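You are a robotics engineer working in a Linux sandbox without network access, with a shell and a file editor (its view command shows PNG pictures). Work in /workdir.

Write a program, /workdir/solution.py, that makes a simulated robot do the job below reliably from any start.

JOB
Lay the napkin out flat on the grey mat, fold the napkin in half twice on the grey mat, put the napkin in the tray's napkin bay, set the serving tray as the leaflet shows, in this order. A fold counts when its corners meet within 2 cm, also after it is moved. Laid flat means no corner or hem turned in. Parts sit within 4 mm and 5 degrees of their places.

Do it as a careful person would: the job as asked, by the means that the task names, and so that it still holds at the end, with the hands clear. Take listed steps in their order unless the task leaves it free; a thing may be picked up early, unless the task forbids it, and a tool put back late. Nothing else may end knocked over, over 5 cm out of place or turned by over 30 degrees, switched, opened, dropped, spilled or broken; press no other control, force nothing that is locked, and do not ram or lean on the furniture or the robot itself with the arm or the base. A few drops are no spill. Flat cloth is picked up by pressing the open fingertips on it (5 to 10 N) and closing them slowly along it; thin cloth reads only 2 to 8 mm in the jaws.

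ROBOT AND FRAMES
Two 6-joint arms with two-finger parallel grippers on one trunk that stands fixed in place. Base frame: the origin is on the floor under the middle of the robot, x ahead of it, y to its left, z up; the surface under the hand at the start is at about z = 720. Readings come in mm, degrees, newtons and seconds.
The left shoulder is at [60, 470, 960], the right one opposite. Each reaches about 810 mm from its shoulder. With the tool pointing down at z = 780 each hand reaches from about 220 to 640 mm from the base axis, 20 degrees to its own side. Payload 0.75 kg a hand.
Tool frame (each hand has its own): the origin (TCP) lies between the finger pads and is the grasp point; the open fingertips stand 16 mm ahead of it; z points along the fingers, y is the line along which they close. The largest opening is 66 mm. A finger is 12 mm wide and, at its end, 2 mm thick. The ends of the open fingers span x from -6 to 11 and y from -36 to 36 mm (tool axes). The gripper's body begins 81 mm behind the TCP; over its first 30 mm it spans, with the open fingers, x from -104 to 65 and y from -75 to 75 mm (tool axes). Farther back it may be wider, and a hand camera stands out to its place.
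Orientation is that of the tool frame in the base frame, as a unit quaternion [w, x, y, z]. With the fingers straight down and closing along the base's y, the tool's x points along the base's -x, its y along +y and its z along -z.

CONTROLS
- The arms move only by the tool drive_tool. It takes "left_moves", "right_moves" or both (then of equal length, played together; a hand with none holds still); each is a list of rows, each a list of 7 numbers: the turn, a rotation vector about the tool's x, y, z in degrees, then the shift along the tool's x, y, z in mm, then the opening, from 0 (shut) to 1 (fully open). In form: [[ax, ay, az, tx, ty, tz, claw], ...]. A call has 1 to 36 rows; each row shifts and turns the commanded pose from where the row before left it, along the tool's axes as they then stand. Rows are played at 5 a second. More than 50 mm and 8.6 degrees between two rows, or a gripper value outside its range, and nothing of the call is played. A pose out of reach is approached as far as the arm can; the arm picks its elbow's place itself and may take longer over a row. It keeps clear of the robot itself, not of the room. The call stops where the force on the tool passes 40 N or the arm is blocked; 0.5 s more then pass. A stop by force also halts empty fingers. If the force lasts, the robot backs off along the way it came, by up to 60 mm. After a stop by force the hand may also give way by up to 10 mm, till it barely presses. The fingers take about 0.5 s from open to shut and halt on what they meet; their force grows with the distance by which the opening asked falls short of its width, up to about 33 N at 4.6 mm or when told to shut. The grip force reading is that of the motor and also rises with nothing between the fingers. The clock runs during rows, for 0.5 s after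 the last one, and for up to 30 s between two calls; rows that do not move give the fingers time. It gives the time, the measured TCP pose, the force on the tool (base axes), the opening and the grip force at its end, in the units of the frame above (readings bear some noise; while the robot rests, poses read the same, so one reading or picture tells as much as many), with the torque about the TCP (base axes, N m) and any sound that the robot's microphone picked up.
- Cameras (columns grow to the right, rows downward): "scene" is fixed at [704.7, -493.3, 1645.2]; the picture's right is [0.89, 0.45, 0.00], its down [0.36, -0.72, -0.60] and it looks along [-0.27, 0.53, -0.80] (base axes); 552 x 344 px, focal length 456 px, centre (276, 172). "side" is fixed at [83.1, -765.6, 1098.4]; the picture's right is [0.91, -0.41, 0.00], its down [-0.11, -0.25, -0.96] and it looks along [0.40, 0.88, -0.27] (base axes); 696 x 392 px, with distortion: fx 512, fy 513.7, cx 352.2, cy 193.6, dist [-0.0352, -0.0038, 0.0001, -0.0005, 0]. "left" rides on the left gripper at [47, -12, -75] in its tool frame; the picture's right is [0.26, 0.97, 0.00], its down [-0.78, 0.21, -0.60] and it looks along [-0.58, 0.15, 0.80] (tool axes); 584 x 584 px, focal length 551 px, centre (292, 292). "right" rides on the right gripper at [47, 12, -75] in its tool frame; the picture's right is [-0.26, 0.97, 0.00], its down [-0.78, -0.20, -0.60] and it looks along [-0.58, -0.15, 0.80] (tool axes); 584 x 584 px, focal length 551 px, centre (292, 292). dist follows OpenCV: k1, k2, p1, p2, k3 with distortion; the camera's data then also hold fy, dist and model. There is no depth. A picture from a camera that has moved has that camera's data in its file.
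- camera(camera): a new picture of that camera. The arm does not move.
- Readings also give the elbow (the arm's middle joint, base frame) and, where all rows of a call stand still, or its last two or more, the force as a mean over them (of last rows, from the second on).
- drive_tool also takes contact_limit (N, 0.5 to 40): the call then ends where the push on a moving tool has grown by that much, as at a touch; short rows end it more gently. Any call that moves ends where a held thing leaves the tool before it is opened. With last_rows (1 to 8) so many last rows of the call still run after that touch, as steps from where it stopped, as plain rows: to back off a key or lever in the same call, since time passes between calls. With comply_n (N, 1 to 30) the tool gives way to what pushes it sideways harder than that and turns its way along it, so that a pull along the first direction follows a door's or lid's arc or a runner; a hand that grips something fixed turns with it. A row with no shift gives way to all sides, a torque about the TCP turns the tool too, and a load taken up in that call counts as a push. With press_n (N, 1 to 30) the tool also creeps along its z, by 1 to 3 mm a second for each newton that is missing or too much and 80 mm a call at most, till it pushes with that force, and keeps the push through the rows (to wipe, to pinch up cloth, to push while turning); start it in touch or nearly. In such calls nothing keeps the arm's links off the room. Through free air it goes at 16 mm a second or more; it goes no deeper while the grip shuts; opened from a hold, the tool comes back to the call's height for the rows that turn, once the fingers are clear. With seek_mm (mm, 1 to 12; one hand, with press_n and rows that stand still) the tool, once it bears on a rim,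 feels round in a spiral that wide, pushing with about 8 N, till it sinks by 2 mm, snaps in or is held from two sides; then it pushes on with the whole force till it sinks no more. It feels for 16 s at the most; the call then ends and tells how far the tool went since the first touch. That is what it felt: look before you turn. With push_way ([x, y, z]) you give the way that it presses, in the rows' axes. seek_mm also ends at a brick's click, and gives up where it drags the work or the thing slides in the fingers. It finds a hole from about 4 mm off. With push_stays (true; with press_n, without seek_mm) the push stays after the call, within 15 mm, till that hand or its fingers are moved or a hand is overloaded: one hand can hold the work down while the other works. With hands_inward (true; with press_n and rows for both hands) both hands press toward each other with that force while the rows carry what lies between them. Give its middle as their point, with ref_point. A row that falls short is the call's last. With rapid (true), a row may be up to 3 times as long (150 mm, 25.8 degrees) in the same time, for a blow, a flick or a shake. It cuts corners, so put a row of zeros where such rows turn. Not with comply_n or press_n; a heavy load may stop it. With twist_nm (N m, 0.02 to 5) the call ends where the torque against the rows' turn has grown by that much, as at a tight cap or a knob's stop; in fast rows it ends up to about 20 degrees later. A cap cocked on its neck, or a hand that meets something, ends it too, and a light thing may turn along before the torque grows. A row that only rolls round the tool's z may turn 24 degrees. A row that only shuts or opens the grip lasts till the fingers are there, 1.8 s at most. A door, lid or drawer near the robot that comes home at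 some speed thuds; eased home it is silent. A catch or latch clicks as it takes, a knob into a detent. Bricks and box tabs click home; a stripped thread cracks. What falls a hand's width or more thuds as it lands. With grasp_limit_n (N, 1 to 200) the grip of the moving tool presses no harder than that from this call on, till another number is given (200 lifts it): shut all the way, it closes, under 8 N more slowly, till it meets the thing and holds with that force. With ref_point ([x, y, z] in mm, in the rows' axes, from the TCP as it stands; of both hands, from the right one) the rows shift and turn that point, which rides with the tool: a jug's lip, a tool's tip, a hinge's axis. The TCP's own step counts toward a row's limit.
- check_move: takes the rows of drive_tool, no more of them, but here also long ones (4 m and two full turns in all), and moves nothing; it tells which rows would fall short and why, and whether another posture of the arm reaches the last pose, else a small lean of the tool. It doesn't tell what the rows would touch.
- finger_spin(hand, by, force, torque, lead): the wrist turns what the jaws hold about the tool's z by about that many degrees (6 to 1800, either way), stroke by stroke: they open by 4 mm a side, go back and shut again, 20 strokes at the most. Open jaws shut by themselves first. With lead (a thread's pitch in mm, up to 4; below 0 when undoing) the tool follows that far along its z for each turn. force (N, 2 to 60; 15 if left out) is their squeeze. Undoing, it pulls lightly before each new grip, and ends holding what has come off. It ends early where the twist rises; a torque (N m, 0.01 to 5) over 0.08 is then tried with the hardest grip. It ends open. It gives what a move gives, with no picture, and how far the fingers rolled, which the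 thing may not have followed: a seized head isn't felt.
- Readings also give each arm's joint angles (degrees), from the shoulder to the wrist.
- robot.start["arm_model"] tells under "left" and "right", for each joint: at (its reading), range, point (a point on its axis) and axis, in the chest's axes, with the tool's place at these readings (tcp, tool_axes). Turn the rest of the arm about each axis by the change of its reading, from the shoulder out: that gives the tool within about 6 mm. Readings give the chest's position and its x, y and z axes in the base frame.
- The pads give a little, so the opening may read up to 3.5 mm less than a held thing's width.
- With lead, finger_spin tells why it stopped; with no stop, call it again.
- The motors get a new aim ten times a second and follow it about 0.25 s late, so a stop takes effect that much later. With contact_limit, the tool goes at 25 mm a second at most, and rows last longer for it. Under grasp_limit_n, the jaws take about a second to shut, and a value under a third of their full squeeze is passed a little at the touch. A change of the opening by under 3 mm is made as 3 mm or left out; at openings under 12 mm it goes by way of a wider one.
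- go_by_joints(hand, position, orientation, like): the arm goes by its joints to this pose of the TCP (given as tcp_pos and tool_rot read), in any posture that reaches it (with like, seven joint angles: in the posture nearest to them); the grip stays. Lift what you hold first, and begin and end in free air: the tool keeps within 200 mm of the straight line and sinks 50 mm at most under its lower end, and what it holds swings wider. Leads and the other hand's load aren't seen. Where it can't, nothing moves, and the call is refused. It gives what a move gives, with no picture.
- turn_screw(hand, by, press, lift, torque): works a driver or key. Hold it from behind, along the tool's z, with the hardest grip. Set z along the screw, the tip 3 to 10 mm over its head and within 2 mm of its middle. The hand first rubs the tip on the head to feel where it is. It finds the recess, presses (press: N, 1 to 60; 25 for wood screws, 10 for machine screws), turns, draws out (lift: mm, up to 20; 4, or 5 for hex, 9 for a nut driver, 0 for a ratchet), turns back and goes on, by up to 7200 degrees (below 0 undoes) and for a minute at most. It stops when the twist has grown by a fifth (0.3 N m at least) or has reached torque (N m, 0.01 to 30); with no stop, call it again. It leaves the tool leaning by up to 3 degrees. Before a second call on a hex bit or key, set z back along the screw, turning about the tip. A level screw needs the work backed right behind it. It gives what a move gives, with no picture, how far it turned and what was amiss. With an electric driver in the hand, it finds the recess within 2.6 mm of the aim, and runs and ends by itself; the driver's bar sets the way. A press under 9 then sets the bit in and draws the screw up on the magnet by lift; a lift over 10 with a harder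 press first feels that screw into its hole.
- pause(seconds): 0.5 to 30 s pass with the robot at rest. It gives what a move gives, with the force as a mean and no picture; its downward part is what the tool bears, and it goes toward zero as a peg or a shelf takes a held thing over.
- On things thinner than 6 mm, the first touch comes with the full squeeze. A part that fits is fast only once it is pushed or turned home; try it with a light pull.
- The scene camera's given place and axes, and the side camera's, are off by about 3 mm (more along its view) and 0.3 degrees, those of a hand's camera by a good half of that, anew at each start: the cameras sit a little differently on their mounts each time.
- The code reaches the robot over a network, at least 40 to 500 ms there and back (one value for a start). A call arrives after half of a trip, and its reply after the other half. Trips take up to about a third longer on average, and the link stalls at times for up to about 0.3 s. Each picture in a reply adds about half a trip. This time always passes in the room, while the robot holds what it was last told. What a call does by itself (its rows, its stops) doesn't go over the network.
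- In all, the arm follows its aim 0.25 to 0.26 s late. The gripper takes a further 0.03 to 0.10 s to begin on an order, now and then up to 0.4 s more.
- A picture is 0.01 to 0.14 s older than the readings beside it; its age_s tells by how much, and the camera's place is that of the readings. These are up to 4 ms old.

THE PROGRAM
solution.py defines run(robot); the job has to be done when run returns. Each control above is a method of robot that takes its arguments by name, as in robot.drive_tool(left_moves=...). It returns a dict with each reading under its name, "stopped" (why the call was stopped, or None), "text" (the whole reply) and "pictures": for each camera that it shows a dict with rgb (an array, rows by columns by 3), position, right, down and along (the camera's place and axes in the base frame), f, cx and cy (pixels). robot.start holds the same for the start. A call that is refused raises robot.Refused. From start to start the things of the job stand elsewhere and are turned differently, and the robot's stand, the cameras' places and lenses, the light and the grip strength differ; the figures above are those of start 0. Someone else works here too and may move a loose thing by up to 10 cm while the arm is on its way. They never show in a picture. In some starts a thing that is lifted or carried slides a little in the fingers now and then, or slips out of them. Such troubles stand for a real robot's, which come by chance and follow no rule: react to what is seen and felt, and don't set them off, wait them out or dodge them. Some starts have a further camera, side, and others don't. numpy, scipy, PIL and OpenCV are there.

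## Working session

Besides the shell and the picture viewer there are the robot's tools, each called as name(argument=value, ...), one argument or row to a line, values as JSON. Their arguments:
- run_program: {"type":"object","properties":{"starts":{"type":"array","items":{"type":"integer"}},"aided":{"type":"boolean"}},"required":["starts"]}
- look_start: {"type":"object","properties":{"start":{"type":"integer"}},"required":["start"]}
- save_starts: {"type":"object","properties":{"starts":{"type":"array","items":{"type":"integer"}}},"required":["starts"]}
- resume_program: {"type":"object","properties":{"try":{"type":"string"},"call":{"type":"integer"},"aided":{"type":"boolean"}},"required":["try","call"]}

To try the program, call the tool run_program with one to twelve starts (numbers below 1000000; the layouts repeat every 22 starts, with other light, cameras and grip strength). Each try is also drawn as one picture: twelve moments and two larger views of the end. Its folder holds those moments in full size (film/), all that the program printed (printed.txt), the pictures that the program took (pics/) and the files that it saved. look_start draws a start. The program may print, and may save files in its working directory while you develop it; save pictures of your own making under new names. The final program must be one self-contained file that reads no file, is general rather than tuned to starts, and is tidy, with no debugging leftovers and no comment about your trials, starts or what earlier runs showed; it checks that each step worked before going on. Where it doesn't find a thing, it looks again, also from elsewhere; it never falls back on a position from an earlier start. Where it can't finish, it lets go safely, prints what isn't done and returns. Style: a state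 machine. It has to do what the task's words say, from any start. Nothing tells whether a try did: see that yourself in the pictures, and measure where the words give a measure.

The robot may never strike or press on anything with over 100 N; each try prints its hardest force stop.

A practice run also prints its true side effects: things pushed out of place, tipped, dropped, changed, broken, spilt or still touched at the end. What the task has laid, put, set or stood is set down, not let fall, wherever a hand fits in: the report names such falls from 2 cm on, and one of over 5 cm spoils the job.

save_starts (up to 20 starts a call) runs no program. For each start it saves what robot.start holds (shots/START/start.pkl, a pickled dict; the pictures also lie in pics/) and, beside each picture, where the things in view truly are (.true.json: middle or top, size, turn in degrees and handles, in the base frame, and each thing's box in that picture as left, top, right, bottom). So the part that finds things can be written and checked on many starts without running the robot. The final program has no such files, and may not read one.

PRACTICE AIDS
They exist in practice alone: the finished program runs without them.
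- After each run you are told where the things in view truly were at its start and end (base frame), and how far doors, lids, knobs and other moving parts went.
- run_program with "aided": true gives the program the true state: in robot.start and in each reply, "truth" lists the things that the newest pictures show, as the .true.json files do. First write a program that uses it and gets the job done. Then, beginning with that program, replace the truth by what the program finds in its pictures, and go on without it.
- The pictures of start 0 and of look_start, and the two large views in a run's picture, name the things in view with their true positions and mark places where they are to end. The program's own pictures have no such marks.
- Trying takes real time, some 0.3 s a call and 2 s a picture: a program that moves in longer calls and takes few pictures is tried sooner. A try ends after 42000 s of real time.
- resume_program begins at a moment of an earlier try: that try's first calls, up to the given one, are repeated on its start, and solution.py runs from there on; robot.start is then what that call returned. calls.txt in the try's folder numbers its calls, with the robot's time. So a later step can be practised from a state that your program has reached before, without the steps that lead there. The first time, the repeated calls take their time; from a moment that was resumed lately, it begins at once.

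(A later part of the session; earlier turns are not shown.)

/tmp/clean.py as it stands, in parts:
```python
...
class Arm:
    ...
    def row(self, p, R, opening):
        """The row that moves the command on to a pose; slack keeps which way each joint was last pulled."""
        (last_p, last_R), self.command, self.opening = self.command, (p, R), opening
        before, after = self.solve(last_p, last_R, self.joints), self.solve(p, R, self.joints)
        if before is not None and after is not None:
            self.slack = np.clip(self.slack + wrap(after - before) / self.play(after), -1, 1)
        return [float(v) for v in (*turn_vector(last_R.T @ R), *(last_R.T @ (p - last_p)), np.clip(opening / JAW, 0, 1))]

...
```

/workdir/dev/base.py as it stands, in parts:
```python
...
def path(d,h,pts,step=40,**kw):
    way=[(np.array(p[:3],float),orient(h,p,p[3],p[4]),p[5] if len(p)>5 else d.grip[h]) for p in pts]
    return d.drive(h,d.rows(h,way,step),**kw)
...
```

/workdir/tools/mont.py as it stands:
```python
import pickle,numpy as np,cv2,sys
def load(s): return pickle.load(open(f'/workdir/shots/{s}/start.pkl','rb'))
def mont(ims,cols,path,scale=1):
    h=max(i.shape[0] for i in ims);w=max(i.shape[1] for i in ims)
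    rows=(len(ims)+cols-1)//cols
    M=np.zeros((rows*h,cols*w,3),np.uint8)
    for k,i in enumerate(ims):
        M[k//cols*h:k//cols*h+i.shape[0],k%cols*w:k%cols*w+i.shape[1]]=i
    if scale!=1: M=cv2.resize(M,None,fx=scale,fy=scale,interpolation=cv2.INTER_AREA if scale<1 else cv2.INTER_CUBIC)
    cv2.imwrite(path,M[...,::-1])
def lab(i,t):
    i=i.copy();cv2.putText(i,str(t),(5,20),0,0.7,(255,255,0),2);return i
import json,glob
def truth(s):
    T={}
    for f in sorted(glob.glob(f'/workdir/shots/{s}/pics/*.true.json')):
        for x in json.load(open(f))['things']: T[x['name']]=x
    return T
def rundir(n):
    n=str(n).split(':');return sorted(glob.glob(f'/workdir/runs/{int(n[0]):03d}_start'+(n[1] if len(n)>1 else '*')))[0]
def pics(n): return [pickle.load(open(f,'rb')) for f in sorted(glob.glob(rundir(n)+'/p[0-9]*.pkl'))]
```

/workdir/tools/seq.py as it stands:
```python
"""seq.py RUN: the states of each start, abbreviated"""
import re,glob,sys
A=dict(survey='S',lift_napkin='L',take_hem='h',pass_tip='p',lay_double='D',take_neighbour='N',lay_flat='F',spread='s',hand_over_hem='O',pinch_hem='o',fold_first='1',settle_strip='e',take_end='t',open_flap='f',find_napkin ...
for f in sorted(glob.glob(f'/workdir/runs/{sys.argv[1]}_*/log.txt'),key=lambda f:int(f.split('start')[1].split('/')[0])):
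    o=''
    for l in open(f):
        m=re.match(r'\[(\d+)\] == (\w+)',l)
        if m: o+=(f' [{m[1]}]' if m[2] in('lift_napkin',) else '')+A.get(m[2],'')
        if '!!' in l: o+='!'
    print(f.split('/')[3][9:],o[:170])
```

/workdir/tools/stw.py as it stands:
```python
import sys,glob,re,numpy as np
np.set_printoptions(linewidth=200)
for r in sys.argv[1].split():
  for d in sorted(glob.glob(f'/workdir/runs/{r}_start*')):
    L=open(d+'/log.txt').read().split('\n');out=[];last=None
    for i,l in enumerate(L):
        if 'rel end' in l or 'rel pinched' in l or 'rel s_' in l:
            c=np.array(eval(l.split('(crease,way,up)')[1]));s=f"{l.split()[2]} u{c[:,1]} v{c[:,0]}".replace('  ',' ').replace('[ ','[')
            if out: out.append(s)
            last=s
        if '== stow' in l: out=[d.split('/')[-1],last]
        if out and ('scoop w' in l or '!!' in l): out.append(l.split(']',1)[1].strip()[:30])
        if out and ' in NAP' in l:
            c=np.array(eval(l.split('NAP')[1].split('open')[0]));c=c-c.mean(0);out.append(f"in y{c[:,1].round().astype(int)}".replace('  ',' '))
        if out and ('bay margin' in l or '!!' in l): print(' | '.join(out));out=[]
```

run_program(
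  starts=[419,420,421,424,425,427,428,429,431,432,434,435],
  aided=true,
)

```text
start 419: the program ran to its end; ended at 987 s after 519 calls; force stops 0; side effects: table napkin is still touched; picture: runs/221_start419/film.png
truly, at the start (base frame, mm): napkin middle [408.0, -8.0, 747.0], its own corners [[329.0, 100.0, 727.0], [344.0, -72.0, 727.0], [401.0, -17.0, 797.0], [508.0, 79.0, 727.0]], 22% lying open; grey mat top [518.0, 370.0, 720.0], turned -90.0 degrees; serving tray middle [437.0, -3.0, 730.0], turned -96.0 degrees; oil cruet middle [522.0, -204.0, 767.0], turned -63.0 degrees; yellow stopper middle [449.0, -365.0, 733.0], turned 148.0 degrees; salt pot middle [429.0, -223.0, 743.0], turned -86.0 degrees; blue lid middle [502.0, -304.0, 732.0], turned -116.0 degrees; oregano pot middle [614.0, -255.0, 743.0], turned 167.0 degrees; green lid middle [365.0, -326.0, 732.0], turned -75.0 degrees; pepper pot middle [268.0, -273.0, 743.0], turned -67.0 degrees; black lid middle [283.0, -357.0, 732.0], turned -69.0 degrees; olive oil tin middle [312.0, -525.0, 740.0], turned 0.0 degrees; caper jar middle [443.0, -525.0, 753.0], turned -90.0 degrees
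truly, at the end (base frame, mm): napkin middle [383.0, 289.0, 1017.0], its own corners [[291.0, 96.0, 1009.0], [353.0, 318.0, 870.0], [432.0, 461.0, 1170.0], [407.0, 385.0, 869.0]], 22% lying open; grey mat top [518.0, 370.0, 720.0], turned -90.0 degrees; tray's napkin bay top [398.0, -3.0, 726.0], turned -95.0 degrees; serving tray middle [438.0, -7.0, 730.0], turned -95.0 degrees; oil cruet middle [522.0, -204.0, 767.0], turned -63.0 degrees; yellow stopper middle [449.0, -365.0, 733.0], turned 148.0 degrees; salt pot middle [429.0, -223.0, 743.0], turned -86.0 degrees; blue lid middle [502.0, -304.0, 732.0], turned -116.0 degrees; oregano pot middle [614.0, -255.0, 743.0], turned 167.0 degrees; green lid middle [365.0, -326.0, 732.0], turned -75.0 degrees; pepper pot middle [268.0, -273.0, 743.0], turned -67.0 degrees; black lid middle [283.0, -357.0, 732.0], turned -69.0 degrees
truly, parts that move: brown carton left top flap turns from 90 (shut) to 0 (open) degrees: 0 at the start, 0 to 0 on the way, 0 at the end
624 s, check_bay: the corners of the fold lie 17 mm apart
^^^^^^^^^
SystemError: out of real time

start 420: the program ran to its end; ended at 1032 s after 561 calls; force stops 0; side effects: table napkin is still touched; picture: runs/221_start420/film.png
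truly, at the start (base frame, mm): napkin middle [377.0, 9.0, 747.0], its own corners [[279.0, 99.0, 727.0], [327.0, -67.0, 727.0], [372.0, -1.0, 797.0], [459.0, 113.0, 727.0]], 21% lying open; grey mat top [518.0, 370.0, 720.0], turned -90.0 degrees; tray's napkin bay top [365.0, 15.0, 726.0], turned -85.0 degrees; serving tray middle [405.0, 19.0, 730.0], turned -85.0 degrees; oil cruet middle [614.0, -340.0, 767.0], turned 10.0 degrees; yellow stopper middle [484.0, -372.0, 733.0], turned -84.0 degrees; salt pot middle [437.0, -308.0, 743.0], turned -108.0 degrees; blue lid middle [602.0, -227.0, 732.0], turned 139.0 degrees; oregano pot middle [411.0, -233.0, 743.0], turned -101.0 degrees; green lid middle [367.0, -326.0, 732.0], turned -93.0 degrees; pepper pot middle [277.0, -239.0, 743.0], turned -108.0 degrees; black lid middle [281.0, -336.0, 732.0], turned 110.0 degrees; olive oil tin middle [312.0, -525.0, 740.0], turned 0.0 degrees; caper jar middle [443.0, -525.0, 753.0], turned -90.0 degrees; sea salt box middle [533.0, -520.0, 740.0], turned -86.0 degrees
truly, at the end (base frame, mm): napkin middle [374.0, -9.0, 729.0], its own corners [[466.0, 81.0, 727.0], [464.0, 84.0, 727.0], [465.0, 77.0, 728.0], [435.0, 69.0, 727.0]], 25% lying open; grey mat top [518.0, 370.0, 720.0], turned -90.0 degrees; tray's napkin bay top [366.0, 12.0, 726.0], turned -84.0 degrees; serving tray middle [405.0, 16.0, 730.0], turned -84.0 degrees; oil cruet middle [614.0, -340.0, 767.0], turned 10.0 degrees; yellow stopper middle [484.0, -372.0, 733.0], turned -84.0 degrees; salt pot middle [437.0, -308.0, 743.0], turned -108.0 degrees; blue lid middle [602.0, -227.0, 732.0], turned 139.0 degrees; oregano pot middle [411.0, -233.0, 743.0], turned -101.0 degrees; green lid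 middle [367.0, -326.0, 732.0], turned -93.0 degrees; pepper pot middle [277.0, -239.0, 743.0], turned -108.0 degrees; black lid middle [281.0, -336.0, 732.0], turned 110.0 degrees; olive oil tin middle [312.0, -525.0, 740.0], turned 0.0 degrees; caper jar middle [443.0, -525.0, 753.0], turned -90.0 degrees
truly, parts that move: brown carton left wall turns from 90 (shut) to 0 (open) degrees: 2 at the start, 2 to 2 on the way, 2 at the end
137 s, take_neighbour: no neighbouring corner lies bare
219 s, take_neighbour: no neighbouring corner lies bare
304 s, take_neighbour: no neighbouring corner lies bare
1001 s, check_bay: the corners of the fold lie 8 mm apart
^^^^^^^^^
SystemError: out of real time

start 421: the program ran to its end; ended at 1102 s after 658 calls; force stops 0; side effects: table napkin is still touched; picture: runs/221_start421/film.png
truly, at the start (base frame, mm): napkin middle [459.0, -83.0, 747.0], its own corners [[380.0, 24.0, 727.0], [396.0, -148.0, 727.0], [452.0, -93.0, 797.0], [559.0, 3.0, 727.0]], 21% lying open; grey mat top [568.0, 320.0, 720.0], turned -90.0 degrees; serving tray middle [489.0, -79.0, 730.0], turned -96.0 degrees; oil cruet middle [654.0, -321.0, 767.0], turned 137.0 degrees; yellow stopper middle [579.0, -370.0, 733.0], turned 22.0 degrees; salt pot middle [600.0, -454.0, 743.0], turned -26.0 degrees; blue lid middle [311.0, -444.0, 732.0], turned -86.0 degrees; oregano pot middle [478.0, -413.0, 743.0], turned -38.0 degrees; green lid middle [394.0, -305.0, 732.0], turned 136.0 degrees; pepper pot middle [315.0, -332.0, 743.0], turned -85.0 degrees; black lid middle [547.0, -304.0, 732.0], turned 19.0 degrees; olive oil tin middle [362.0, -575.0, 740.0], turned 0.0 degrees; caper jar middle [493.0,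 -575.0, 753.0], turned -90.0 degrees
truly, at the end (base frame, mm): napkin middle [486.0, 214.0, 759.0], its own corners [[647.0, 406.0, 753.0], [371.0, 232.0, 721.0], [413.0, 37.0, 908.0], [403.0, 242.0, 721.0]], 31% lying open; grey mat top [568.0, 320.0, 720.0], turned -90.0 degrees; tray's napkin bay top [449.0, -80.0, 726.0], turned -95.0 degrees; serving tray middle [489.0, -83.0, 730.0], turned -95.0 degrees; oil cruet middle [654.0, -321.0, 767.0], turned 137.0 degrees; yellow stopper middle [579.0, -370.0, 733.0], turned 22.0 degrees; salt pot middle [600.0, -454.0, 743.0], turned -26.0 degrees; blue lid middle [311.0, -444.0, 732.0], turned -86.0 degrees; oregano pot middle [478.0, -413.0, 743.0], turned -38.0 degrees; green lid middle [394.0, -305.0, 732.0], turned 136.0 degrees; pepper pot middle [315.0, -332.0, 743.0], turned -85.0 degrees; black lid middle [547.0, -304.0, 732.0], turned 19.0 degrees
truly, parts that move: brown carton left bottom flap turns from 90 (shut) to 0 (open) degrees: 0 at the start, 0 to 0 on the way, 0 at the end; brown carton left wall turns from 90 (shut) to 0 (open) degrees: 2 at the start, 2 to 2 on the way, 2 at the end
434 s, spread: the napkin does not lie flat
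828 s, spread: the napkin does not lie flat
1102 s, take_neighbour: two corners were pinched together
^^^^^^^^^
SystemError: out of real time

start 424: the program ran to its end; ended at 1090 s after 609 calls; force stops 0; side effects: table napkin is still touched; picture: runs/221_start424/film.png
truly, at the start (base frame, mm): napkin middle [356.0, -28.0, 747.0], its own corners [[263.0, 68.0, 727.0], [301.0, -100.0, 727.0], [350.0, -38.0, 797.0], [444.0, 70.0, 727.0]], 21% lying open; grey mat top [518.0, 370.0, 720.0], turned -90.0 degrees; serving tray middle [385.0, -20.0, 730.0], turned -89.0 degrees; oil cruet middle [603.0, -199.0, 767.0], turned 83.0 degrees; yellow stopper middle [549.0, -279.0, 733.0], turned 86.0 degrees; salt pot middle [442.0, -247.0, 743.0], turned -38.0 degrees; blue lid middle [480.0, -364.0, 732.0], turned -91.0 degrees; oregano pot middle [357.0, -249.0, 743.0], turned -5.0 degrees; green lid middle [341.0, -349.0, 732.0], turned -11.0 degrees; pepper pot middle [275.0, -221.0, 743.0], turned 3.0 degrees; black lid middle [250.0, -316.0, 732.0], turned 95.0 degrees; caper jar middle [443.0, -525.0, 753.0], turned -90.0 degrees; sea salt box middle [533.0, -520.0, 740.0], turned -86.0 degrees; olive oil tin middle [312.0, -525.0, 740.0], turned 0.0 degrees; tray leaflet middle [779.0, -101.0, 853.0], turned -89.0 degrees
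truly, at the end (base frame, mm): napkin middle [324.0, -99.0, 1333.0], its own corners [[321.0, -125.0, 1533.0], [395.0, -114.0, 1243.0], [239.0, -85.0, 1104.0], [262.0, -125.0, 1262.0]], 9% lying open; grey mat top [518.0, 370.0, 720.0], turned -90.0 degrees; tray's napkin bay top [344.0, -21.0, 726.0], turned -88.0 degrees; serving tray middle [384.0, -20.0, 730.0], turned -88.0 degrees; oil cruet middle [603.0, -199.0, 767.0], turned 83.0 degrees; yellow stopper middle [549.0, -279.0, 733.0], turned 86.0 degrees; salt pot middle [442.0, -247.0, 743.0], turned -38.0 degrees; blue lid middle [480.0, -364.0, 732.0], turned -91.0 degrees; oregano pot middle [357.0, -249.0, 743.0], turned -5.0 degrees; green lid middle [341.0, -349.0, 732.0], turned -11.0 degrees; pepper pot middle [275.0, -221.0, 743.0], turned 3.0 degrees; black lid middle [250.0, -316.0, 732.0], turned 95.0 degrees
truly, parts that move: brown carton left wall turns from 90 (shut) to 0 (open) degrees: 2 at the start, 2 to 2 on the way, 2 at the end; brown carton left bottom flap turns from 90 (shut) to 0 (open) degrees: 0 at the start, 0 to 0 on the way, 0 at the end
519 s, fold_second: only one layer of the strip was taken
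578 s, fold_second: only one layer of the strip was taken
675 s, open_flap: the fingers did not get hold of the cloth
708 s, open_flap: the fingers did not get hold of the cloth
742 s, open_flap: the fingers did not get hold of the cloth
762 s, check_square: the corners of the fold lie 90 mm apart
844 s, take_neighbour: no neighbouring corner lies bare
1070 s, take_neighbour: no neighbouring corner lies bare
^^^^^^^^^
SystemError: out of real time

start 425: the program ran to its end; ended at 1110 s after 625 calls; force stops 0; side effects: table napkin is still touched; picture: runs/221_start425/film.png
truly, at the start (base frame, mm): napkin middle [382.0, -4.0, 747.0], its own corners [[304.0, 105.0, 727.0], [318.0, -67.0, 727.0], [375.0, -13.0, 797.0], [483.0, 82.0, 727.0]], 21% lying open; grey mat top [518.0, 370.0, 720.0], turned -90.0 degrees; tray's napkin bay top [372.0, 5.0, 726.0], turned -97.0 degrees; serving tray middle [412.0, 0.0, 730.0], turned -97.0 degrees; oil cruet middle [510.0, -237.0, 767.0], turned 150.0 degrees; yellow stopper middle [414.0, -237.0, 733.0], turned -15.0 degrees; salt pot middle [576.0, -349.0, 743.0], turned -47.0 degrees; blue lid middle [480.0, -361.0, 732.0], turned 2.0 degrees; oregano pot middle [345.0, -241.0, 743.0], turned -97.0 degrees; green lid middle [401.0, -319.0, 732.0], turned 65.0 degrees; pepper pot middle [251.0, -245.0, 743.0], turned 34.0 degrees; black lid middle [302.0, -325.0, 732.0], turned 48.0 degrees; caper jar middle [443.0, -525.0, 753.0], turned -90.0 degrees; olive oil tin middle [312.0, -525.0, 740.0], turned 0.0 degrees; sea salt box middle [533.0, -520.0, 740.0], turned -86.0 degrees
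truly, at the end (base frame, mm): napkin middle [522.0, 345.0, 722.0], its own corners [[754.0, 471.0, 721.0], [395.0, 573.0, 722.0], [292.0, 220.0, 726.0], [645.0, 128.0, 732.0]], 98% lying open; grey mat top [518.0, 370.0, 720.0], turned -90.0 degrees; tray's napkin bay top [371.0, 0.0, 726.0], turned -96.0 degrees; serving tray middle [411.0, -4.0, 730.0], turned -96.0 degrees; oil cruet middle [510.0, -237.0, 767.0], turned 150.0 degrees; yellow stopper middle [414.0, -237.0, 733.0], turned -15.0 degrees; salt pot middle [576.0, -349.0, 743.0], turned -47.0 degrees; blue lid middle [480.0, -361.0, 732.0], turned 2.0 degrees; oregano pot middle [345.0, -241.0, 743.0], turned -97.0 degrees; green lid middle [401.0, -319.0, 732.0], turned 65.0 degrees; pepper pot middle [251.0, -245.0, 743.0], turned 34.0 degrees; black lid middle [302.0, -325.0, 732.0], turned 48.0 degrees; folded t-shirt middle [421.0, 799.0, 751.0], turned -89.0 degrees; folded t-shirt middle [418.0, 802.0, 730.0], turned -91.0 degrees; olive oil tin middle [312.0, -525.0, 740.0], turned 0.0 degrees; caper jar middle [443.0, -525.0, 753.0], turned -90.0 degrees
truly, parts that move: brown carton left bottom flap turns from 90 (shut) to 0 (open) degrees: 0 at the start, 0 to 0 on the way, 0 at the end; brown carton left wall turns from 90 (shut) to 0 (open) degrees: 2 at the start, 2 to 2 on the way, 2 at the end; brown carton left top flap turns from 90 (shut) to 0 (open) degrees: 0 at the start, 0 to 0 on the way, 0 at the end
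289 s, mark_hem: the fingers did not get hold of the cloth
724 s, check_bay: the corners of the fold lie 11 mm apart
795 s, pass_tip: the fingers missed the hanging napkin
844 s, take_hem: the napkin slipped from the hand
^^^^^^^^^
SystemError: out of real time

start 427: the program ran to its end; ended at 1125 s after 645 calls; force stops 0; side effects: none; picture: runs/221_start427/film.png
truly, at the start (base frame, mm): napkin middle [452.0, 27.0, 747.0], its own corners [[361.0, 125.0, 727.0], [395.0, -45.0, 727.0], [446.0, 17.0, 797.0], [541.0, 124.0, 727.0]], 21% lying open; grey mat top [568.0, 420.0, 720.0], turned -90.0 degrees; serving tray middle [480.0, 34.0, 730.0], turned -90.0 degrees; oil cruet middle [582.0, -164.0, 767.0], turned -160.0 degrees; yellow stopper middle [621.0, -247.0, 733.0], turned -64.0 degrees; salt pot middle [481.0, -214.0, 743.0], turned -95.0 degrees; blue lid middle [553.0, -298.0, 732.0], turned -81.0 degrees; oregano pot middle [391.0, -186.0, 743.0], turned -90.0 degrees; green lid middle [440.0, -292.0, 732.0], turned 14.0 degrees; pepper pot middle [313.0, -213.0, 743.0], turned -96.0 degrees; black lid middle [339.0, -299.0, 732.0], turned -102.0 degrees
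truly, at the end (base frame, mm): napkin middle [517.0, 254.0, 727.0], its own corners [[439.0, 486.0, 727.0], [757.0, 357.0, 724.0], [613.0, 14.0, 737.0], [289.0, 167.0, 722.0]], 95% lying open; grey mat top [568.0, 420.0, 720.0], turned -90.0 degrees; tray's napkin bay top [441.0, 34.0, 726.0], turned -89.0 degrees; serving tray middle [481.0, 34.0, 730.0], turned -89.0 degrees; oil cruet middle [582.0, -164.0, 767.0], turned -160.0 degrees; yellow stopper middle [621.0, -247.0, 733.0], turned -64.0 degrees; salt pot middle [481.0, -214.0, 743.0], turned -95.0 degrees; blue lid middle [553.0, -298.0, 732.0], turned -81.0 degrees; oregano pot middle [391.0, -186.0, 743.0], turned -90.0 degrees; green lid middle [440.0, -292.0, 732.0], turned 14.0 degrees; pepper pot middle [313.0, -213.0, 743.0], turned -96.0 degrees; black lid middle [339.0, -299.0, 732.0], turned -102.0 degrees; olive oil tin middle [362.0, -475.0, 740.0], turned 0.0 degrees; caper jar middle [493.0, -475.0, 753.0], turned -90.0 degrees
truly, parts that move: brown carton left bottom flap turns from 90 (shut) to 0 (open) degrees: 0 at the start, 0 to 0 on the way, 0 at the end; brown carton left wall turns from 90 (shut) to 0 (open) degrees: 2 at the start, 2 to 2 on the way, 2 at the end; brown carton left top flap turns from 90 (shut) to 0 (open) degrees: 0 at the start, 0 to 0 on the way, 0 at the end; brown carton front bottom flap turns from 90 (shut) to 0 (open) degrees: 0 at the start, 0 to 0 on the way, 0 at the end
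100 s, take_hem: the fingers missed the hanging napkin
456 s, take_end: the fingers did not get hold of the cloth
605 s, stow: the fingers did not get hold of the cloth
644 s, stow: the fingers did not get hold of the cloth
706 s, check_bay: the corners of the fold lie 31 mm apart
^^^^^^^^^
SystemError: out of real time

start 428: the program ran to its end; ended at 1001 s after 580 calls; force stops 0; side effects: table napkin is still touched; picture: runs/221_start428/film.png
truly, at the start (base frame, mm): napkin middle [393.0, 200.0, 747.0], its own corners [[318.0, 310.0, 727.0], [327.0, 138.0, 727.0], [386.0, 191.0, 797.0], [496.0, 282.0, 727.0]], 21% lying open; grey mat top [518.0, 570.0, 720.0], turned -90.0 degrees; serving tray middle [423.0, 203.0, 730.0], turned -98.0 degrees; oil cruet middle [350.0, -143.0, 767.0], turned 151.0 degrees; yellow stopper middle [411.0, -47.0, 733.0], turned -2.0 degrees; salt pot middle [269.0, -73.0, 743.0], turned 100.0 degrees; blue lid middle [573.0, -166.0, 732.0], turned -26.0 degrees; oregano pot middle [427.0, -177.0, 743.0], turned 14.0 degrees; green lid middle [478.0, -9.0, 732.0], turned 55.0 degrees; pepper pot middle [255.0, -151.0, 743.0], turned -120.0 degrees; black lid middle [566.0, -64.0, 732.0], turned -8.0 degrees; olive oil tin middle [312.0, -325.0, 740.0], turned 0.0 degrees; caper jar middle [443.0, -325.0, 753.0], turned -90.0 degrees; sea salt box middle [533.0, -320.0, 740.0], turned -86.0 degrees
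truly, at the end (base frame, mm): napkin middle [436.0, 673.0, 726.0], its own corners [[507.0, 767.0, 732.0], [511.0, 767.0, 721.0], [512.0, 765.0, 721.0], [511.0, 780.0, 738.0]], 24% lying open; grey mat top [518.0, 570.0, 720.0], turned -90.0 degrees; tray's napkin bay top [384.0, 209.0, 726.0], turned -98.0 degrees; serving tray middle [423.0, 203.0, 730.0], turned -98.0 degrees; oil cruet middle [350.0, -143.0, 767.0], turned 151.0 degrees; yellow stopper middle [411.0, -47.0, 733.0], turned -2.0 degrees; salt pot middle [269.0, -73.0, 743.0], turned 100.0 degrees; blue lid middle [573.0, -166.0, 732.0], turned -26.0 degrees; oregano pot middle [427.0, -177.0, 743.0], turned 14.0 degrees; green lid middle [478.0, -9.0, 732.0], turned 55.0 degrees; pepper pot middle [255.0, -151.0, 743.0], turned -120.0 degrees; black lid middle [566.0, -64.0, 732.0], turned -8.0 degrees; folded t-shirt middle [421.0, 999.0, 751.0], turned -89.0 degrees; folded t-shirt middle [418.0, 1002.0, 730.0], turned -91.0 degrees; olive oil tin middle [312.0, -325.0, 740.0], turned 0.0 degrees; caper jar middle [443.0, -325.0, 753.0], turned -90.0 degrees
truly, parts that move: brown carton left bottom flap turns from 90 (shut) to 0 (open) degrees: 0 at the start, 0 to 0 on the way, 0 at the end; brown carton left wall turns from 90 (shut) to 0 (open) degrees: 2 at the start, 2 to 2 on the way, 2 at the end; brown carton left top flap turns from 90 (shut) to 0 (open) degrees: 0 at the start, 0 to 0 on the way, 0 at the end; brown carton front bottom flap turns from 90 (shut) to 0 (open) degrees: 0 at the start, 0 to 0 on the way, 0 at the end
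587 s, check_bay: the corners of the fold lie 19 mm apart
^^^^^^^^^
SystemError: out of real time

start 429: the program ran to its end; ended at 1148 s after 729 calls; force stops 0; side effects: none; picture: runs/221_start429/film.png
truly, at the start (base frame, mm): napkin middle [454.0, 46.0, 747.0], its own corners [[362.0, 143.0, 727.0], [399.0, -26.0, 727.0], [448.0, 36.0, 797.0], [542.0, 145.0, 727.0]], 21% lying open; grey mat top [568.0, 420.0, 720.0], turned -90.0 degrees; serving tray middle [483.0, 54.0, 730.0], turned -89.0 degrees; oil cruet middle [561.0, -192.0, 767.0], turned -93.0 degrees; yellow stopper middle [673.0, -303.0, 733.0], turned -124.0 degrees; salt pot middle [477.0, -245.0, 743.0], turned -82.0 degrees; blue lid middle [478.0, -318.0, 732.0], turned 104.0 degrees; oregano pot middle [471.0, -167.0, 743.0], turned -83.0 degrees; green lid middle [338.0, -212.0, 732.0], turned -68.0 degrees; pepper pot middle [560.0, -287.0, 743.0], turned -101.0 degrees; black lid middle [368.0, -304.0, 732.0], turned -111.0 degrees; olive oil tin middle [362.0, -475.0, 740.0], turned 0.0 degrees; caper jar middle [493.0, -475.0, 753.0], turned -90.0 degrees; sea salt box middle [583.0, -470.0, 740.0], turned -86.0 degrees
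truly, at the end (base frame, mm): napkin middle [511.0, 477.0, 721.0], its own corners [[291.0, 336.0, 721.0], [372.0, 693.0, 730.0], [733.0, 617.0, 721.0], [649.0, 260.0, 721.0]], 99% lying open; grey mat top [568.0, 420.0, 720.0], turned -90.0 degrees; tray's napkin bay top [443.0, 53.0, 726.0], turned -89.0 degrees; serving tray middle [483.0, 54.0, 730.0], turned -89.0 degrees; oil cruet middle [561.0, -192.0, 767.0], turned -93.0 degrees; yellow stopper middle [673.0, -303.0, 733.0], turned -124.0 degrees; salt pot middle [477.0, -245.0, 743.0], turned -82.0 degrees; blue lid middle [478.0, -318.0, 732.0], turned 104.0 degrees; oregano pot middle [471.0, -167.0, 743.0], turned -83.0 degrees; green lid middle [338.0, -212.0, 732.0], turned -68.0 degrees; pepper pot middle [560.0, -287.0, 743.0], turned -101.0 degrees; black lid middle [368.0, -304.0, 732.0], turned -111.0 degrees; olive oil tin middle [362.0, -475.0, 740.0], turned 0.0 degrees; caper jar middle [493.0, -475.0, 753.0], turned -90.0 degrees
truly, parts that move: brown carton left bottom flap turns from 90 (shut) to 0 (open) degrees: 0 at the start, 0 to 0 on the way, 0 at the end; brown carton left top flap turns from 90 (shut) to 0 (open) degrees: 0 at the start, 0 to 0 on the way, 0 at the end; brown carton left wall turns from 90 (shut) to 0 (open) degrees: 2 at the start, 2 to 2 on the way, 2 at the end
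504 s, spread: the napkin does not lie flat
638 s, take_hem: the fingers missed the hanging napkin
661 s, take_hem: the fingers missed the hanging napkin
840 s, take_neighbour: no neighbouring corner lies bare
^^^^^^^^^
SystemError: out of real time

start 431: the program ran to its end; ended at 1006 s after 563 calls; force stops 0; side effects: table napkin is still touched; picture: runs/221_start431/film.png
truly, at the start (base frame, mm): napkin middle [455.0, 15.0, 747.0], its own corners [[372.0, 120.0, 727.0], [393.0, -52.0, 727.0], [448.0, 5.0, 797.0], [552.0, 104.0, 727.0]], 21% lying open; grey mat top [568.0, 420.0, 720.0], turned -90.0 degrees; tray's napkin bay top [444.0, 23.0, 726.0], turned -94.0 degrees; serving tray middle [484.0, 20.0, 730.0], turned -94.0 degrees; oil cruet middle [652.0, -290.0, 767.0], turned -179.0 degrees; yellow stopper middle [451.0, -296.0, 733.0], turned 156.0 degrees; salt pot middle [565.0, -201.0, 743.0], turned 58.0 degrees; blue lid middle [639.0, -182.0, 732.0], turned 158.0 degrees; oregano pot middle [583.0, -301.0, 743.0], turned 67.0 degrees; green lid middle [482.0, -171.0, 732.0], turned -93.0 degrees; pepper pot middle [321.0, -196.0, 743.0], turned -38.0 degrees; black lid middle [398.0, -230.0, 732.0], turned -135.0 degrees; caper jar middle [493.0, -475.0, 753.0], turned -90.0 degrees; sea salt box middle [583.0, -470.0, 740.0], turned -86.0 degrees
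truly, at the end (base frame, mm): napkin middle [344.0, -98.0, 1333.0], its own corners [[329.0, -111.0, 1264.0], [317.0, -108.0, 1535.0], [324.0, -59.0, 1226.0], [416.0, -98.0, 1097.0]], 12% lying open; grey mat top [568.0, 420.0, 720.0], turned -90.0 degrees; tray's napkin bay top [444.0, 20.0, 726.0], turned -94.0 degrees; serving tray middle [484.0, 17.0, 730.0], turned -94.0 degrees; oil cruet middle [652.0, -290.0, 767.0], turned -179.0 degrees; yellow stopper middle [451.0, -296.0, 733.0], turned 156.0 degrees; salt pot middle [565.0, -201.0, 743.0], turned 58.0 degrees; blue lid middle [639.0, -182.0, 732.0], turned 158.0 degrees; oregano pot middle [583.0, -301.0, 743.0], turned 67.0 degrees; green lid middle [482.0, -171.0, 732.0], turned -93.0 degrees; pepper pot middle [321.0, -196.0, 743.0], turned -38.0 degrees; black lid middle [398.0, -230.0, 732.0], turned -135.0 degrees
truly, parts that move: brown carton left wall turns from 90 (shut) to 0 (open) degrees: 2 at the start, 2 to 2 on the way, 2 at the end
144 s, take_neighbour: two corners were pinched together
691 s, check_bay: the corners of the fold lie 29 mm apart
879 s, take_neighbour: no neighbouring corner lies bare
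981 s, take_neighbour: two corners were pinched together
^^^^^^^^^
SystemError: out of real time

start 432: the program ran to its end; ended at 1115 s after 626 calls; force stops 0; side effects: table napkin is still touched; picture: runs/221_start432/film.png
truly, at the start (base frame, mm): napkin middle [415.0, 73.0, 747.0], its own corners [[334.0, 179.0, 727.0], [352.0, 7.0, 727.0], [408.0, 63.0, 797.0], [513.0, 160.0, 727.0]], 21% lying open; grey mat top [568.0, 420.0, 720.0], turned -90.0 degrees; tray's napkin bay top [404.0, 81.0, 726.0], turned -95.0 degrees; serving tray middle [444.0, 77.0, 730.0], turned -95.0 degrees; oil cruet middle [549.0, -239.0, 767.0], turned 122.0 degrees; yellow stopper middle [370.0, -236.0, 733.0], turned -101.0 degrees; salt pot middle [639.0, -277.0, 743.0], turned -172.0 degrees; blue lid middle [523.0, -317.0, 732.0], turned 49.0 degrees; oregano pot middle [389.0, -354.0, 743.0], turned 141.0 degrees; green lid middle [445.0, -207.0, 732.0], turned -121.0 degrees; pepper pot middle [307.0, -213.0, 743.0], turned -80.0 degrees; black lid middle [313.0, -288.0, 732.0], turned -73.0 degrees; olive oil tin middle [362.0, -475.0, 740.0], turned 0.0 degrees
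truly, at the end (base frame, mm): napkin middle [519.0, 271.0, 763.0], its own corners [[645.0, 441.0, 765.0], [400.0, 307.0, 720.0], [411.0, 132.0, 894.0], [473.0, 226.0, 750.0]], 32% lying open; grey mat top [568.0, 420.0, 720.0], turned -90.0 degrees; tray's napkin bay top [405.0, 81.0, 726.0], turned -95.0 degrees; serving tray middle [444.0, 77.0, 730.0], turned -95.0 degrees; oil cruet middle [549.0, -239.0, 767.0], turned 122.0 degrees; yellow stopper middle [370.0, -236.0, 733.0], turned -101.0 degrees; salt pot middle [639.0, -277.0, 743.0], turned -172.0 degrees; blue lid middle [523.0, -317.0, 732.0], turned 49.0 degrees; oregano pot middle [389.0, -354.0, 743.0], turned 141.0 degrees; green lid middle [445.0, -207.0, 732.0], turned -121.0 degrees; pepper pot middle [307.0, -213.0, 743.0], turned -80.0 degrees; black lid middle [313.0, -288.0, 732.0], turned -73.0 degrees; tray leaflet middle [800.0, -107.0, 853.0], turned -90.0 degrees
truly, parts that move: brown carton left bottom flap turns from 90 (shut) to 0 (open) degrees: 0 at the start, 0 to 0 on the way, 0 at the end; brown carton left wall turns from 90 (shut) to 0 (open) degrees: 2 at the start, 2 to 2 on the way, 2 at the end
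656 s, stow: the fingers did not get hold of the cloth
749 s, check_bay: the corners of the fold lie 70 mm apart
787 s, take_hem: the napkin slipped from the hand
819 s, lift_napkin: stopped in row 4 (left hand): the held thing left the tool; the commanded pose is now the measured one
875 s, take_hem: the napkin slipped from the hand
1037 s, take_neighbour: no neighbouring corner lies bare
^^^^^^^^^
SystemError: out of real time

start 434: the program ran to its end; ended at 1125 s after 611 calls; force stops 0; side effects: table napkin is still touched; picture: runs/221_start434/film.png
truly, at the start (base frame, mm): napkin middle [386.0, 42.0, 747.0], its own corners [[327.0, 162.0, 727.0], [312.0, -10.0, 727.0], [378.0, 35.0, 797.0], [499.0, 110.0, 727.0]], 21% lying open; grey mat top [518.0, 370.0, 720.0], turned -90.0 degrees; serving tray middle [416.0, 41.0, 730.0], turned -106.0 degrees; oil cruet middle [466.0, -344.0, 767.0], turned 120.0 degrees; yellow stopper middle [559.0, -166.0, 733.0], turned -94.0 degrees; salt pot middle [438.0, -250.0, 743.0], turned -107.0 degrees; blue lid middle [533.0, -250.0, 732.0], turned -52.0 degrees; oregano pot middle [287.0, -196.0, 743.0], turned -33.0 degrees; green lid middle [370.0, -372.0, 732.0], turned -28.0 degrees; pepper pot middle [351.0, -292.0, 743.0], turned 155.0 degrees; black lid middle [265.0, -325.0, 732.0], turned -116.0 degrees; caper jar middle [443.0, -525.0, 753.0], turned -90.0 degrees; olive oil tin middle [312.0, -525.0, 740.0], turned 0.0 degrees; sea salt box middle [533.0, -520.0, 740.0], turned -86.0 degrees; tray leaflet middle [776.0, -168.0, 853.0], turned -89.0 degrees
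truly, at the end (base frame, mm): napkin middle [473.0, 289.0, 776.0], its own corners [[451.0, 118.0, 777.0], [454.0, 134.0, 778.0], [665.0, 368.0, 723.0], [358.0, 450.0, 721.0]], 47% lying open; grey mat top [518.0, 370.0, 720.0], turned -90.0 degrees; tray's napkin bay top [378.0, 53.0, 726.0], turned -106.0 degrees; serving tray middle [416.0, 42.0, 730.0], turned -106.0 degrees; oil cruet middle [466.0, -344.0, 767.0], turned 120.0 degrees; yellow stopper middle [559.0, -166.0, 733.0], turned -94.0 degrees; salt pot middle [438.0, -250.0, 743.0], turned -107.0 degrees; blue lid middle [533.0, -250.0, 732.0], turned -52.0 degrees; oregano pot middle [287.0, -196.0, 743.0], turned -33.0 degrees; green lid middle [370.0, -372.0, 732.0], turned -28.0 degrees; pepper pot middle [351.0, -292.0, 743.0], turned 155.0 degrees; black lid middle [265.0, -325.0, 732.0], turned -116.0 degrees; folded t-shirt middle [421.0, 799.0, 751.0], turned -89.0 degrees; folded t-shirt middle [418.0, 803.0, 730.0], turned -91.0 degrees; laundry tub middle [753.0, 800.0, 762.0], turned -90.0 degrees; purple t-shirt middle [762.0, 810.0, 759.0], its own corners (two of the hem, then the upper outer ends) [[682.0, 814.0, 726.0], [757.0, 832.0, 725.0], [779.0, 711.0, 725.0], [702.0, 883.0, 727.0]], the middle of its top edge [854.0, 757.0, 726.0], 17% lying open
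truly, parts that move: brown carton left bottom flap turns from 90 (shut) to 0 (open) degrees: 0 at the start, 0 to 0 on the way, 0 at the end; brown carton left wall turns from 90 (shut) to 0 (open) degrees: 2 at the start, 2 to 2 on the way, 2 at the end
348 s, hand_over_hem: the fingers did not get hold of the cloth
568 s, take_end: the fingers did not get hold of the cloth
657 s, check_square: the corners of the fold lie 214 mm apart
^^^^^^^^^
SystemError: out of real time

start 435: the program ran to its end; ended at 925 s after 492 calls; force stops 0; side effects: table napkin is still touched; picture: runs/221_start435/film.png
truly, at the start (base frame, mm): napkin middle [353.0, 30.0, 747.0], its own corners [[290.0, 147.0, 727.0], [281.0, -25.0, 727.0], [345.0, 21.0, 797.0], [464.0, 101.0, 727.0]], 21% lying open; grey mat top [468.0, 420.0, 720.0], turned -90.0 degrees; tray's napkin bay top [344.0, 39.0, 726.0], turned -104.0 degrees; serving tray middle [383.0, 30.0, 730.0], turned -104.0 degrees; oil cruet middle [512.0, -187.0, 767.0], turned -7.0 degrees; yellow stopper middle [425.0, -185.0, 733.0], turned -169.0 degrees; salt pot middle [311.0, -214.0, 743.0], turned 176.0 degrees; blue lid middle [394.0, -286.0, 732.0], turned 86.0 degrees; oregano pot middle [536.0, -288.0, 743.0], turned -164.0 degrees; green lid middle [312.0, -302.0, 732.0], turned -73.0 degrees; pepper pot middle [222.0, -200.0, 743.0], turned -65.0 degrees; black lid middle [244.0, -303.0, 732.0], turned 99.0 degrees; caper jar middle [393.0, -475.0, 753.0], turned -90.0 degrees; olive oil tin middle [262.0, -475.0, 740.0], turned 0.0 degrees; sea salt box middle [483.0, -470.0, 740.0], turned -86.0 degrees; tray leaflet middle [730.0, -124.0, 853.0], turned -90.0 degrees
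truly, at the end (base frame, mm): napkin middle [358.0, 36.0, 1217.0], its own corners [[281.0, 24.0, 1151.0], [330.0, 49.0, 1442.0], [383.0, -21.0, 1117.0], [409.0, -11.0, 984.0]], 13% lying open; grey mat top [468.0, 420.0, 720.0], turned -90.0 degrees; tray's napkin bay top [344.0, 37.0, 726.0], turned -104.0 degrees; serving tray middle [383.0, 28.0, 730.0], turned -104.0 degrees; oil cruet middle [512.0, -187.0, 767.0], turned -7.0 degrees; yellow stopper middle [425.0, -185.0, 733.0], turned -169.0 degrees; salt pot middle [311.0, -214.0, 743.0], turned 176.0 degrees; blue lid middle [394.0, -286.0, 732.0], turned 86.0 degrees; oregano pot middle [536.0, -288.0, 743.0], turned -164.0 degrees; green lid middle [312.0, -302.0, 732.0], turned -73.0 degrees; pepper pot middle [222.0, -200.0, 743.0], turned -65.0 degrees; black lid middle [244.0, -303.0, 732.0], turned 99.0 degrees; tray leaflet middle [730.0, -124.0, 853.0], turned -90.0 degrees; sea salt box middle [483.0, -470.0, 740.0], turned -86.0 degrees; caper jar middle [393.0, -475.0, 753.0], turned -90.0 degrees
truly, parts that move: brown carton left wall turns from 90 (shut) to 0 (open) degrees: 2 at the start, 2 to 2 on the way, 2 at the end
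104 s, take_hem: the fingers missed the hanging napkin
132 s, take_hem: the fingers missed the hanging napkin
200 s, take_neighbour: two corners were pinched together
304 s, take_neighbour: two corners were pinched together
790 s, check_square: the corners of the fold lie 44 mm apart
^^^^^^^^^
SystemError: out of real time
```

```bash
cd /workdir/tools; python3 f3.py "221" | cut -c5-; python3 seq.py 221; cd ../runs; grep -E 'GAP|beyond|   strip |lifted w|stalled|line off .* ' 221_*/log.txt | sed 's/221_start//; s/.log.txt:\[[0-9]*\] *//; s/  */ /g; s/\. / /g; s/\.\]/]/g; s/\[ /[/g' | awk '{k=substr($0,1,3); if(k!=p) printf "\n%s: ", k; p=k; printf "%s | ", substr($0,4)}'
```

```text
419 A L(12,3) R(6,2,5) w2.0 l(4,4) <12,3 15,4 14,1 g16> flap66,142,2 w1.9 <9,4 10,4 9,0 g11> est8 STOW w11.1 <9,1 10,1 13,-13 g18> est17 !!check_bay 
420 A L(33,13) R(3,-1,1) w2.1 l(4,9) <33,13 38,21 37,13 g44> flap58,110,5 w1.6 <32,11 32,17 32,9 g36> est9 STOW w2.7 <32,12 32,15 33,9 g35> est8 !!check_bay 
424 A L(16,1) R(3,2,2) w1.6 !!fold_secon
424 A L(15,1) R(2,-3,1) w1.6 !!fold_secon
424 A L(16,-1) R(6,-3,0) w2.4 l(-57,246) <15,-4 21,5 28,-277 g283> flap86,142,-4 w0.0 !!open_flap  <15,-4 20,8 25,-272 g281> flap36,106,-4 w0.0 !!open_flap  <15,-4 20,9 25,-277 g286> flap26,136,4 w0.0 !!open_flap  <15,-4 19,7 26,-279 g287> est90 !!check_squa
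425 A L(-4,9) R(6,11,2) w2.0 l(4,5) <-5,9 11,11 6,12 g16> flap78,132,1 w2.0 <-3,8 2,10 -3,10 g11> est10 STOW w2.7 <-3,5 3,5 0,6 g7> <-1,5 4,6 1,5 g7> <-3,6 3,6 -1,5 g7> est11 !!check_bay 
427 A L(4,3) R(0,17,12) w1.3 !!take_end t
427 A L(5,2) R(-2,15,12) w1.8 l(-5,14) <5,3 -8,-2 -6,3 g19> flap60,134,-3 w1.8 <5,4 -12,1 -9,3 g21> est15 STOW w1.9 !!stow the f <5,3 -12,-1 -9,2 g21> est14 STOW w2.1 !!stow the f <5,3 -12,-1 -9,2 g21> est15 STOW w2.2 <5,1 4,-19 -1,-22 g26> est31 !!check_bay 
428 A L(1,10) R(3,11,-3) w2.1 l(3,-2) <1,10 11,5 7,9 g12> flap68,122,4 w1.9 <1,10 -13,6 -12,7 g15> est20 STOW w2.7 <2,7 -10,4 -9,5 g12> est19 !!check_bay 
428 A L(2,-3) R(3,1,0) w1.9 l(4,16)
431 A L(-3,5) R(3,15,16) w2.1 l(3,10) <-3,5 11,3 8,-4 g15> flap74,136,5 w1.8 <-3,4 8,4 6,-4 g13> est16 STOW w2.6 <2,-15 10,-21 8,-27 g29> est29 !!check_bay 
432 A L(-2,5) R(4,7,3) w2.0 l(0,7) <-2,6 4,4 3,-3 g11> flap82,128,2 w5.9 <-2,6 -4,7 -2,-1 g10> est16 STOW w2.0 !!stow the f <-3,6 -5,7 -3,-1 g10> est16 STOW w2.2 <-2,4 -2,-16 0,-25 g30> <-2,4 -2,-16 0,-25 g30> est70 !!check_bay 
434 A L(19,-6) R(8,-2,7) w1.3 !!take_end t
434 A L(19,-8) R(10,-4,3) w1.7 l(-62,272) <17,-9 4,4 19,-275 g279> est214 !!check_squa
435 A L(27,-9) R(0,-13,-2) w1.9 l(5,27) <28,-10 7,17 0,-2 g34> flap64,132,8 w1.9 <28,-9 8,18 0,-1 g34> est44 !!check_squa
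419 S [29]LhDNFsmOo1evt2cfcWB! [344]LhphphphphDNhD
420 S [29]LhDN!hphDN!hphDN!hphDNFsmOo1evt2cfcWB! [549]L
421 S [29]LhDNFs! [271]LhphphDNFs! [513]LhphphphphDN!
424 S [29]LhDNFsmOo1evt2!evt2!evt2cf!cf!cf!c! [453]LhDN!hphDNhphphDN!h
425 S [29]LhDNFsm!smOo1evt2cfcWBBB! [424]Lhp!hph! [490]LhphphDNFs
427 S [29]Lh!hDNFsmOo1evt!evt2cfcW!cW!cWB! [425]LhphphphphphphDNFs
428 S [29]LhphphDNFsmOo1evt2cfcWB! [344]LhDNFsmOo1evt2
429 S [29]LhDNFs! [339]Lhphph!h!hDNhphphDN!hphDNFs
431 S [29]LhDN!hphDNFsmOo1evt2cfcWB! [405]LhphphDN!hphDN!hp
432 S [29]LhDNFsmOo1evt2cfcW!cWBB! [439]Lh! [457]L!? [486]Lh! [505]LhphphDN!hphD
434 S [29]LhDNFsmO!smOo1evt!evt2c! [362]LhphphDNFsmOo
435 S [29]Lh!h!hDN!hphDN!hphDNFsmOo1evt2cfc! [427]Lhphph

419: line off -4.9 7.1 | strip right 180 [0 4] 0.96 | strip left 187 [0 0] 0.95 | lifted w 2.0 | beyond [-3.1 -8.9] right [4 0] left [0 -2.5] | GAP 8 true 11 bare [4 1] hid [4 0] sizes [187 182] fit 0.97 | GAP 17 true 18 bare [13 0] hid [4 0] sizes [190 187] fit 0.97 | 
420: line off -4.7 6.2 | strip right 183 [0 1.2] 0.97 | strip left 187 [0 0] 0.96 | lifted w 2.1 | beyond [2.3 -17.8] right [1.2 0 ] left [0 -1.1] | GAP 9 true 35 bare [8 2] hid [1.2 0 ] sizes [189 186] fit 0.93 | GAP 8 true 35 bare [7 1] hid [1.2 0 ] sizes [188 187] fit 0.95 | 
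424: line off -11.1 6.4 | strip right 183 [0 5] 0.96 | strip left 189 [0 0] 0.97 | lifted w 1.6 | strip right 182 [0 1] 0.97 | strip left 189 [0 0] 0.97 | lifted w 1.6 | strip right 180 [0 1] 0.97 | strip left 189 [0 0] 0.97 | lifted w 2.4 | beyond [17.9 -6.9] right [1 0] left [0 -6.1] | GAP 90 true 287 bare [0 13] hid [17.9 6.1] sizes [142 202] fit 0.57 | 
425: line off 2.6 1.0 | strip right 180 [0 10] 0.96 | strip left 183 [0 0] 0.95 | lifted w 2.0 | beyond [-2.1 -1.3] right [10 0] left [0 0] | GAP 10 true 11 bare [0 2] hid [10 0] sizes [186 185] fit 0.95 | stalled [6.2 8.2 1.2] | GAP 11 true 6 bare [1 1] hid [10 0] sizes [187 187] fit 0.95 | 
427: line off -4.9 4.6 | strip right 180 [0 8] 0.94 | strip left 179 [0 0] 0.95 | strip right 174 [0 6] 0.92 | strip left 179 [0 0] 0.95 | lifted w 1.8 | beyond [7.3 -19.5] right [6 -7.8] left [0 0] | GAP 15 true 21 bare [3 11] hid [7.3 0 ] sizes [185 186] fit 0.92 | GAP 14 true 21 bare [3 10] hid [7.3 0 ] sizes [183 187] fit 0.92 | GAP 15 true 21 bare [3 11] hid [7.3 0 ] sizes [181 186] fit 0.92 | GAP 31 true 26 bare [23 8] hid [7.3 0 ] sizes [191 189] fit 0.95 | 
428: line off -6.8 2.8 | strip right 184 [0 13] 0.97 | strip left 186 [0 0] 0.96 | lifted w 2.1 | beyond [0.8 -14.3] right [13 0] left [0 0] | GAP 20 true 14 bare [4 11] hid [13 0] sizes [190 186] fit 0.96 | GAP 19 true 12 bare [3 10] hid [13 0] sizes [192 191] fit 0.97 | line off -5.2 3.7 | strip right 186 [0 0] 0.96 | strip left 187 [0 1] 0.97 | lifted w 1.9 | 
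431: line off -4.6 -2.7 | strip right 184 [0 7] 0.9 | strip left 184 [0 0] 0.96 | lifted w 2.1 | beyond [7.6 -1.5] right [7 0] left [0 0] | GAP 16 true 13 bare [7 0] hid [7 0] sizes [192 193] fit 0.96 | GAP 29 true 28 bare [22.2 0 ] hid [7 0] sizes [190 191] fit 0.95 | 
432: line off -4.2 3.0 | strip right 183 [0 10] 0.97 | strip left 184 [0 0] 0.95 | lifted w 2.0 | beyond [1 -4.9] right [10 0] left [0 0] | GAP 16 true 9 bare [6 1] hid [10 0] sizes [190 184] fit 0.97 | GAP 16 true 9 bare [6 1] hid [10 0] sizes [188 181] fit 0.98 | GAP 70 true 29 bare [28 2.2] hid [10 0] sizes [197 189] fit 0.7 | 
434: line off -4.5 8.2 | strip right 178 [0 0.2] 0.95 | strip left 193 [0 4] 0.95 | strip right 175 [0 1] 0.97 | strip left 194 [0 3.2] 0.95 | lifted w 1.7 | beyond [19.1 -30.5] right [1 -6.5] left [3.2 -15.1] | GAP 214 true 280 bare [0 27] hid [19.1 15.1] sizes [294 190] fit 0.92 | line off -6.0 2.8 | 
435: line off -7.9 5.8 | strip right 183 [0 0] 0.97 | strip left 194 [0 8.2] 0.95 | lifted w 1.9 | beyond [14.6 -27.2] right [0 0] left [8.2 -15.6] | GAP 44 true 33 bare [17 24] hid [0 15.6] sizes [198 197] fit 0.9 | 
```

```bash
cd /workdir/tools; cat > /tmp/v.py <<'E'
import sys;sys.path.insert(0,'/workdir/tools')
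from geo import *
ims=[]
for no in (425,431,432,428,427,419,424,434,435,420):
    P=pics(f'221:{no}');row=[]
    for st,tag in (('pinch_hem','line!'),('pinch_hem','gathered'),('check_strip','low!')):
        q=[p for p in P if p['state']==st and p['tag']==tag]
        im=q[0]['rgb'][::-1,::-1] if q else np.zeros((584,584,3),np.uint8)
        im=im[200:,:] if tag!='low!' else im[100:484]
        row.append(lab(cv2.resize(im,(320,210),interpolation=cv2.INTER_AREA),str(no)))
    ims.append(np.vstack(row))
mont(ims,5,'/workdir/view/m.png')
E
python3 /tmp/v.py; python3 stw.py 221; grep '   corners' ../runs/221_*/log.txt | awk '{printf "%s:%s ", substr($1,18,3), $NF}'
```

```text
221_start419 | end u[2 -2 -2 2] v[2 -7 2 3] | scoop w 11.1 | pinched u[2 -2 -2 2] v[2 -7 2 3] | in y[ 4  4 -10  4] | end u[4  3 -10  4] v[1 -8 5 2]
221_start420 | end u[2 8 0 -9] v[8  8  8 -24] | scoop w 2.7 | pinched u[2 8 0 -9] v[8  8  8 -24] | in y[ 4  6  0 -10] | end u[3 6 0 -9] v[8  8  9 -24]
221_start425 | end u[1 -7 3 3] v[-2 1 -2 3] | scoop w 2.7 | pinched u[1 -7 3 3] v[-3 1 -1 3] | in y[ 2 -4 1 1] | end u[1 -4 2 1] v[-3 0 0 3]
221_start427 | end u[2 -2 1 -1] v[9 4 -5 -8] | scoop w 1.9 | !! stow the fingers did not ge
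221_start427 | end u[2 -1 1 -2] v[9 4 -5 -8] | scoop w 2.1 | !! stow the fingers did not ge
221_start427 | end u[2 -1 1 -2] v[9 4 -5 -8] | scoop w 2.2 | pinched u[2 -1 1 -2] v[9 4 -5 -8] | in y[ 11 10 -12 -9] | end u[11 10 -12 -9] v[3 -2 -3 2]
221_start428 | end u[4 0 1 -6] v[7 -7 -6 6] | scoop w 2.7 | pinched u[4 1 2 -6] v[7 -6 -5 5] | in y[ 2 1 1 -5] | end u[3 0 1 -4] v[6 -6 -5 4]
221_start431 | end u[3 -1 -5 3] v[-6 -3 3 5] | scoop w 2.6 | pinched u[3 -1 -5 3] v[-6 -3 3 5] | in y[ 1 16 -11 -5] | end u[1 16 -11 -5] v[-3 -5 3 5]
221_start432 | end u[3 -3 -4 4] v[0 2 0 -2] | scoop w 2.0 | !! stow the fingers did not ge
221_start432 | end u[3 -3 -4 4] v[0 3 0 -2] | scoop w 2.2 | pinched u[3 -3 -5 4] v[0 3 0 -2] | in y[ 14  9 -16 -7] | end u[13  9 -16 -7] v[-1 1 1 -1]
419:377 420:372 424:382 425:371 427:371 428:319 428:378 428:286 428:379 431:375 432:374 434:368 434:372 435:371 
```

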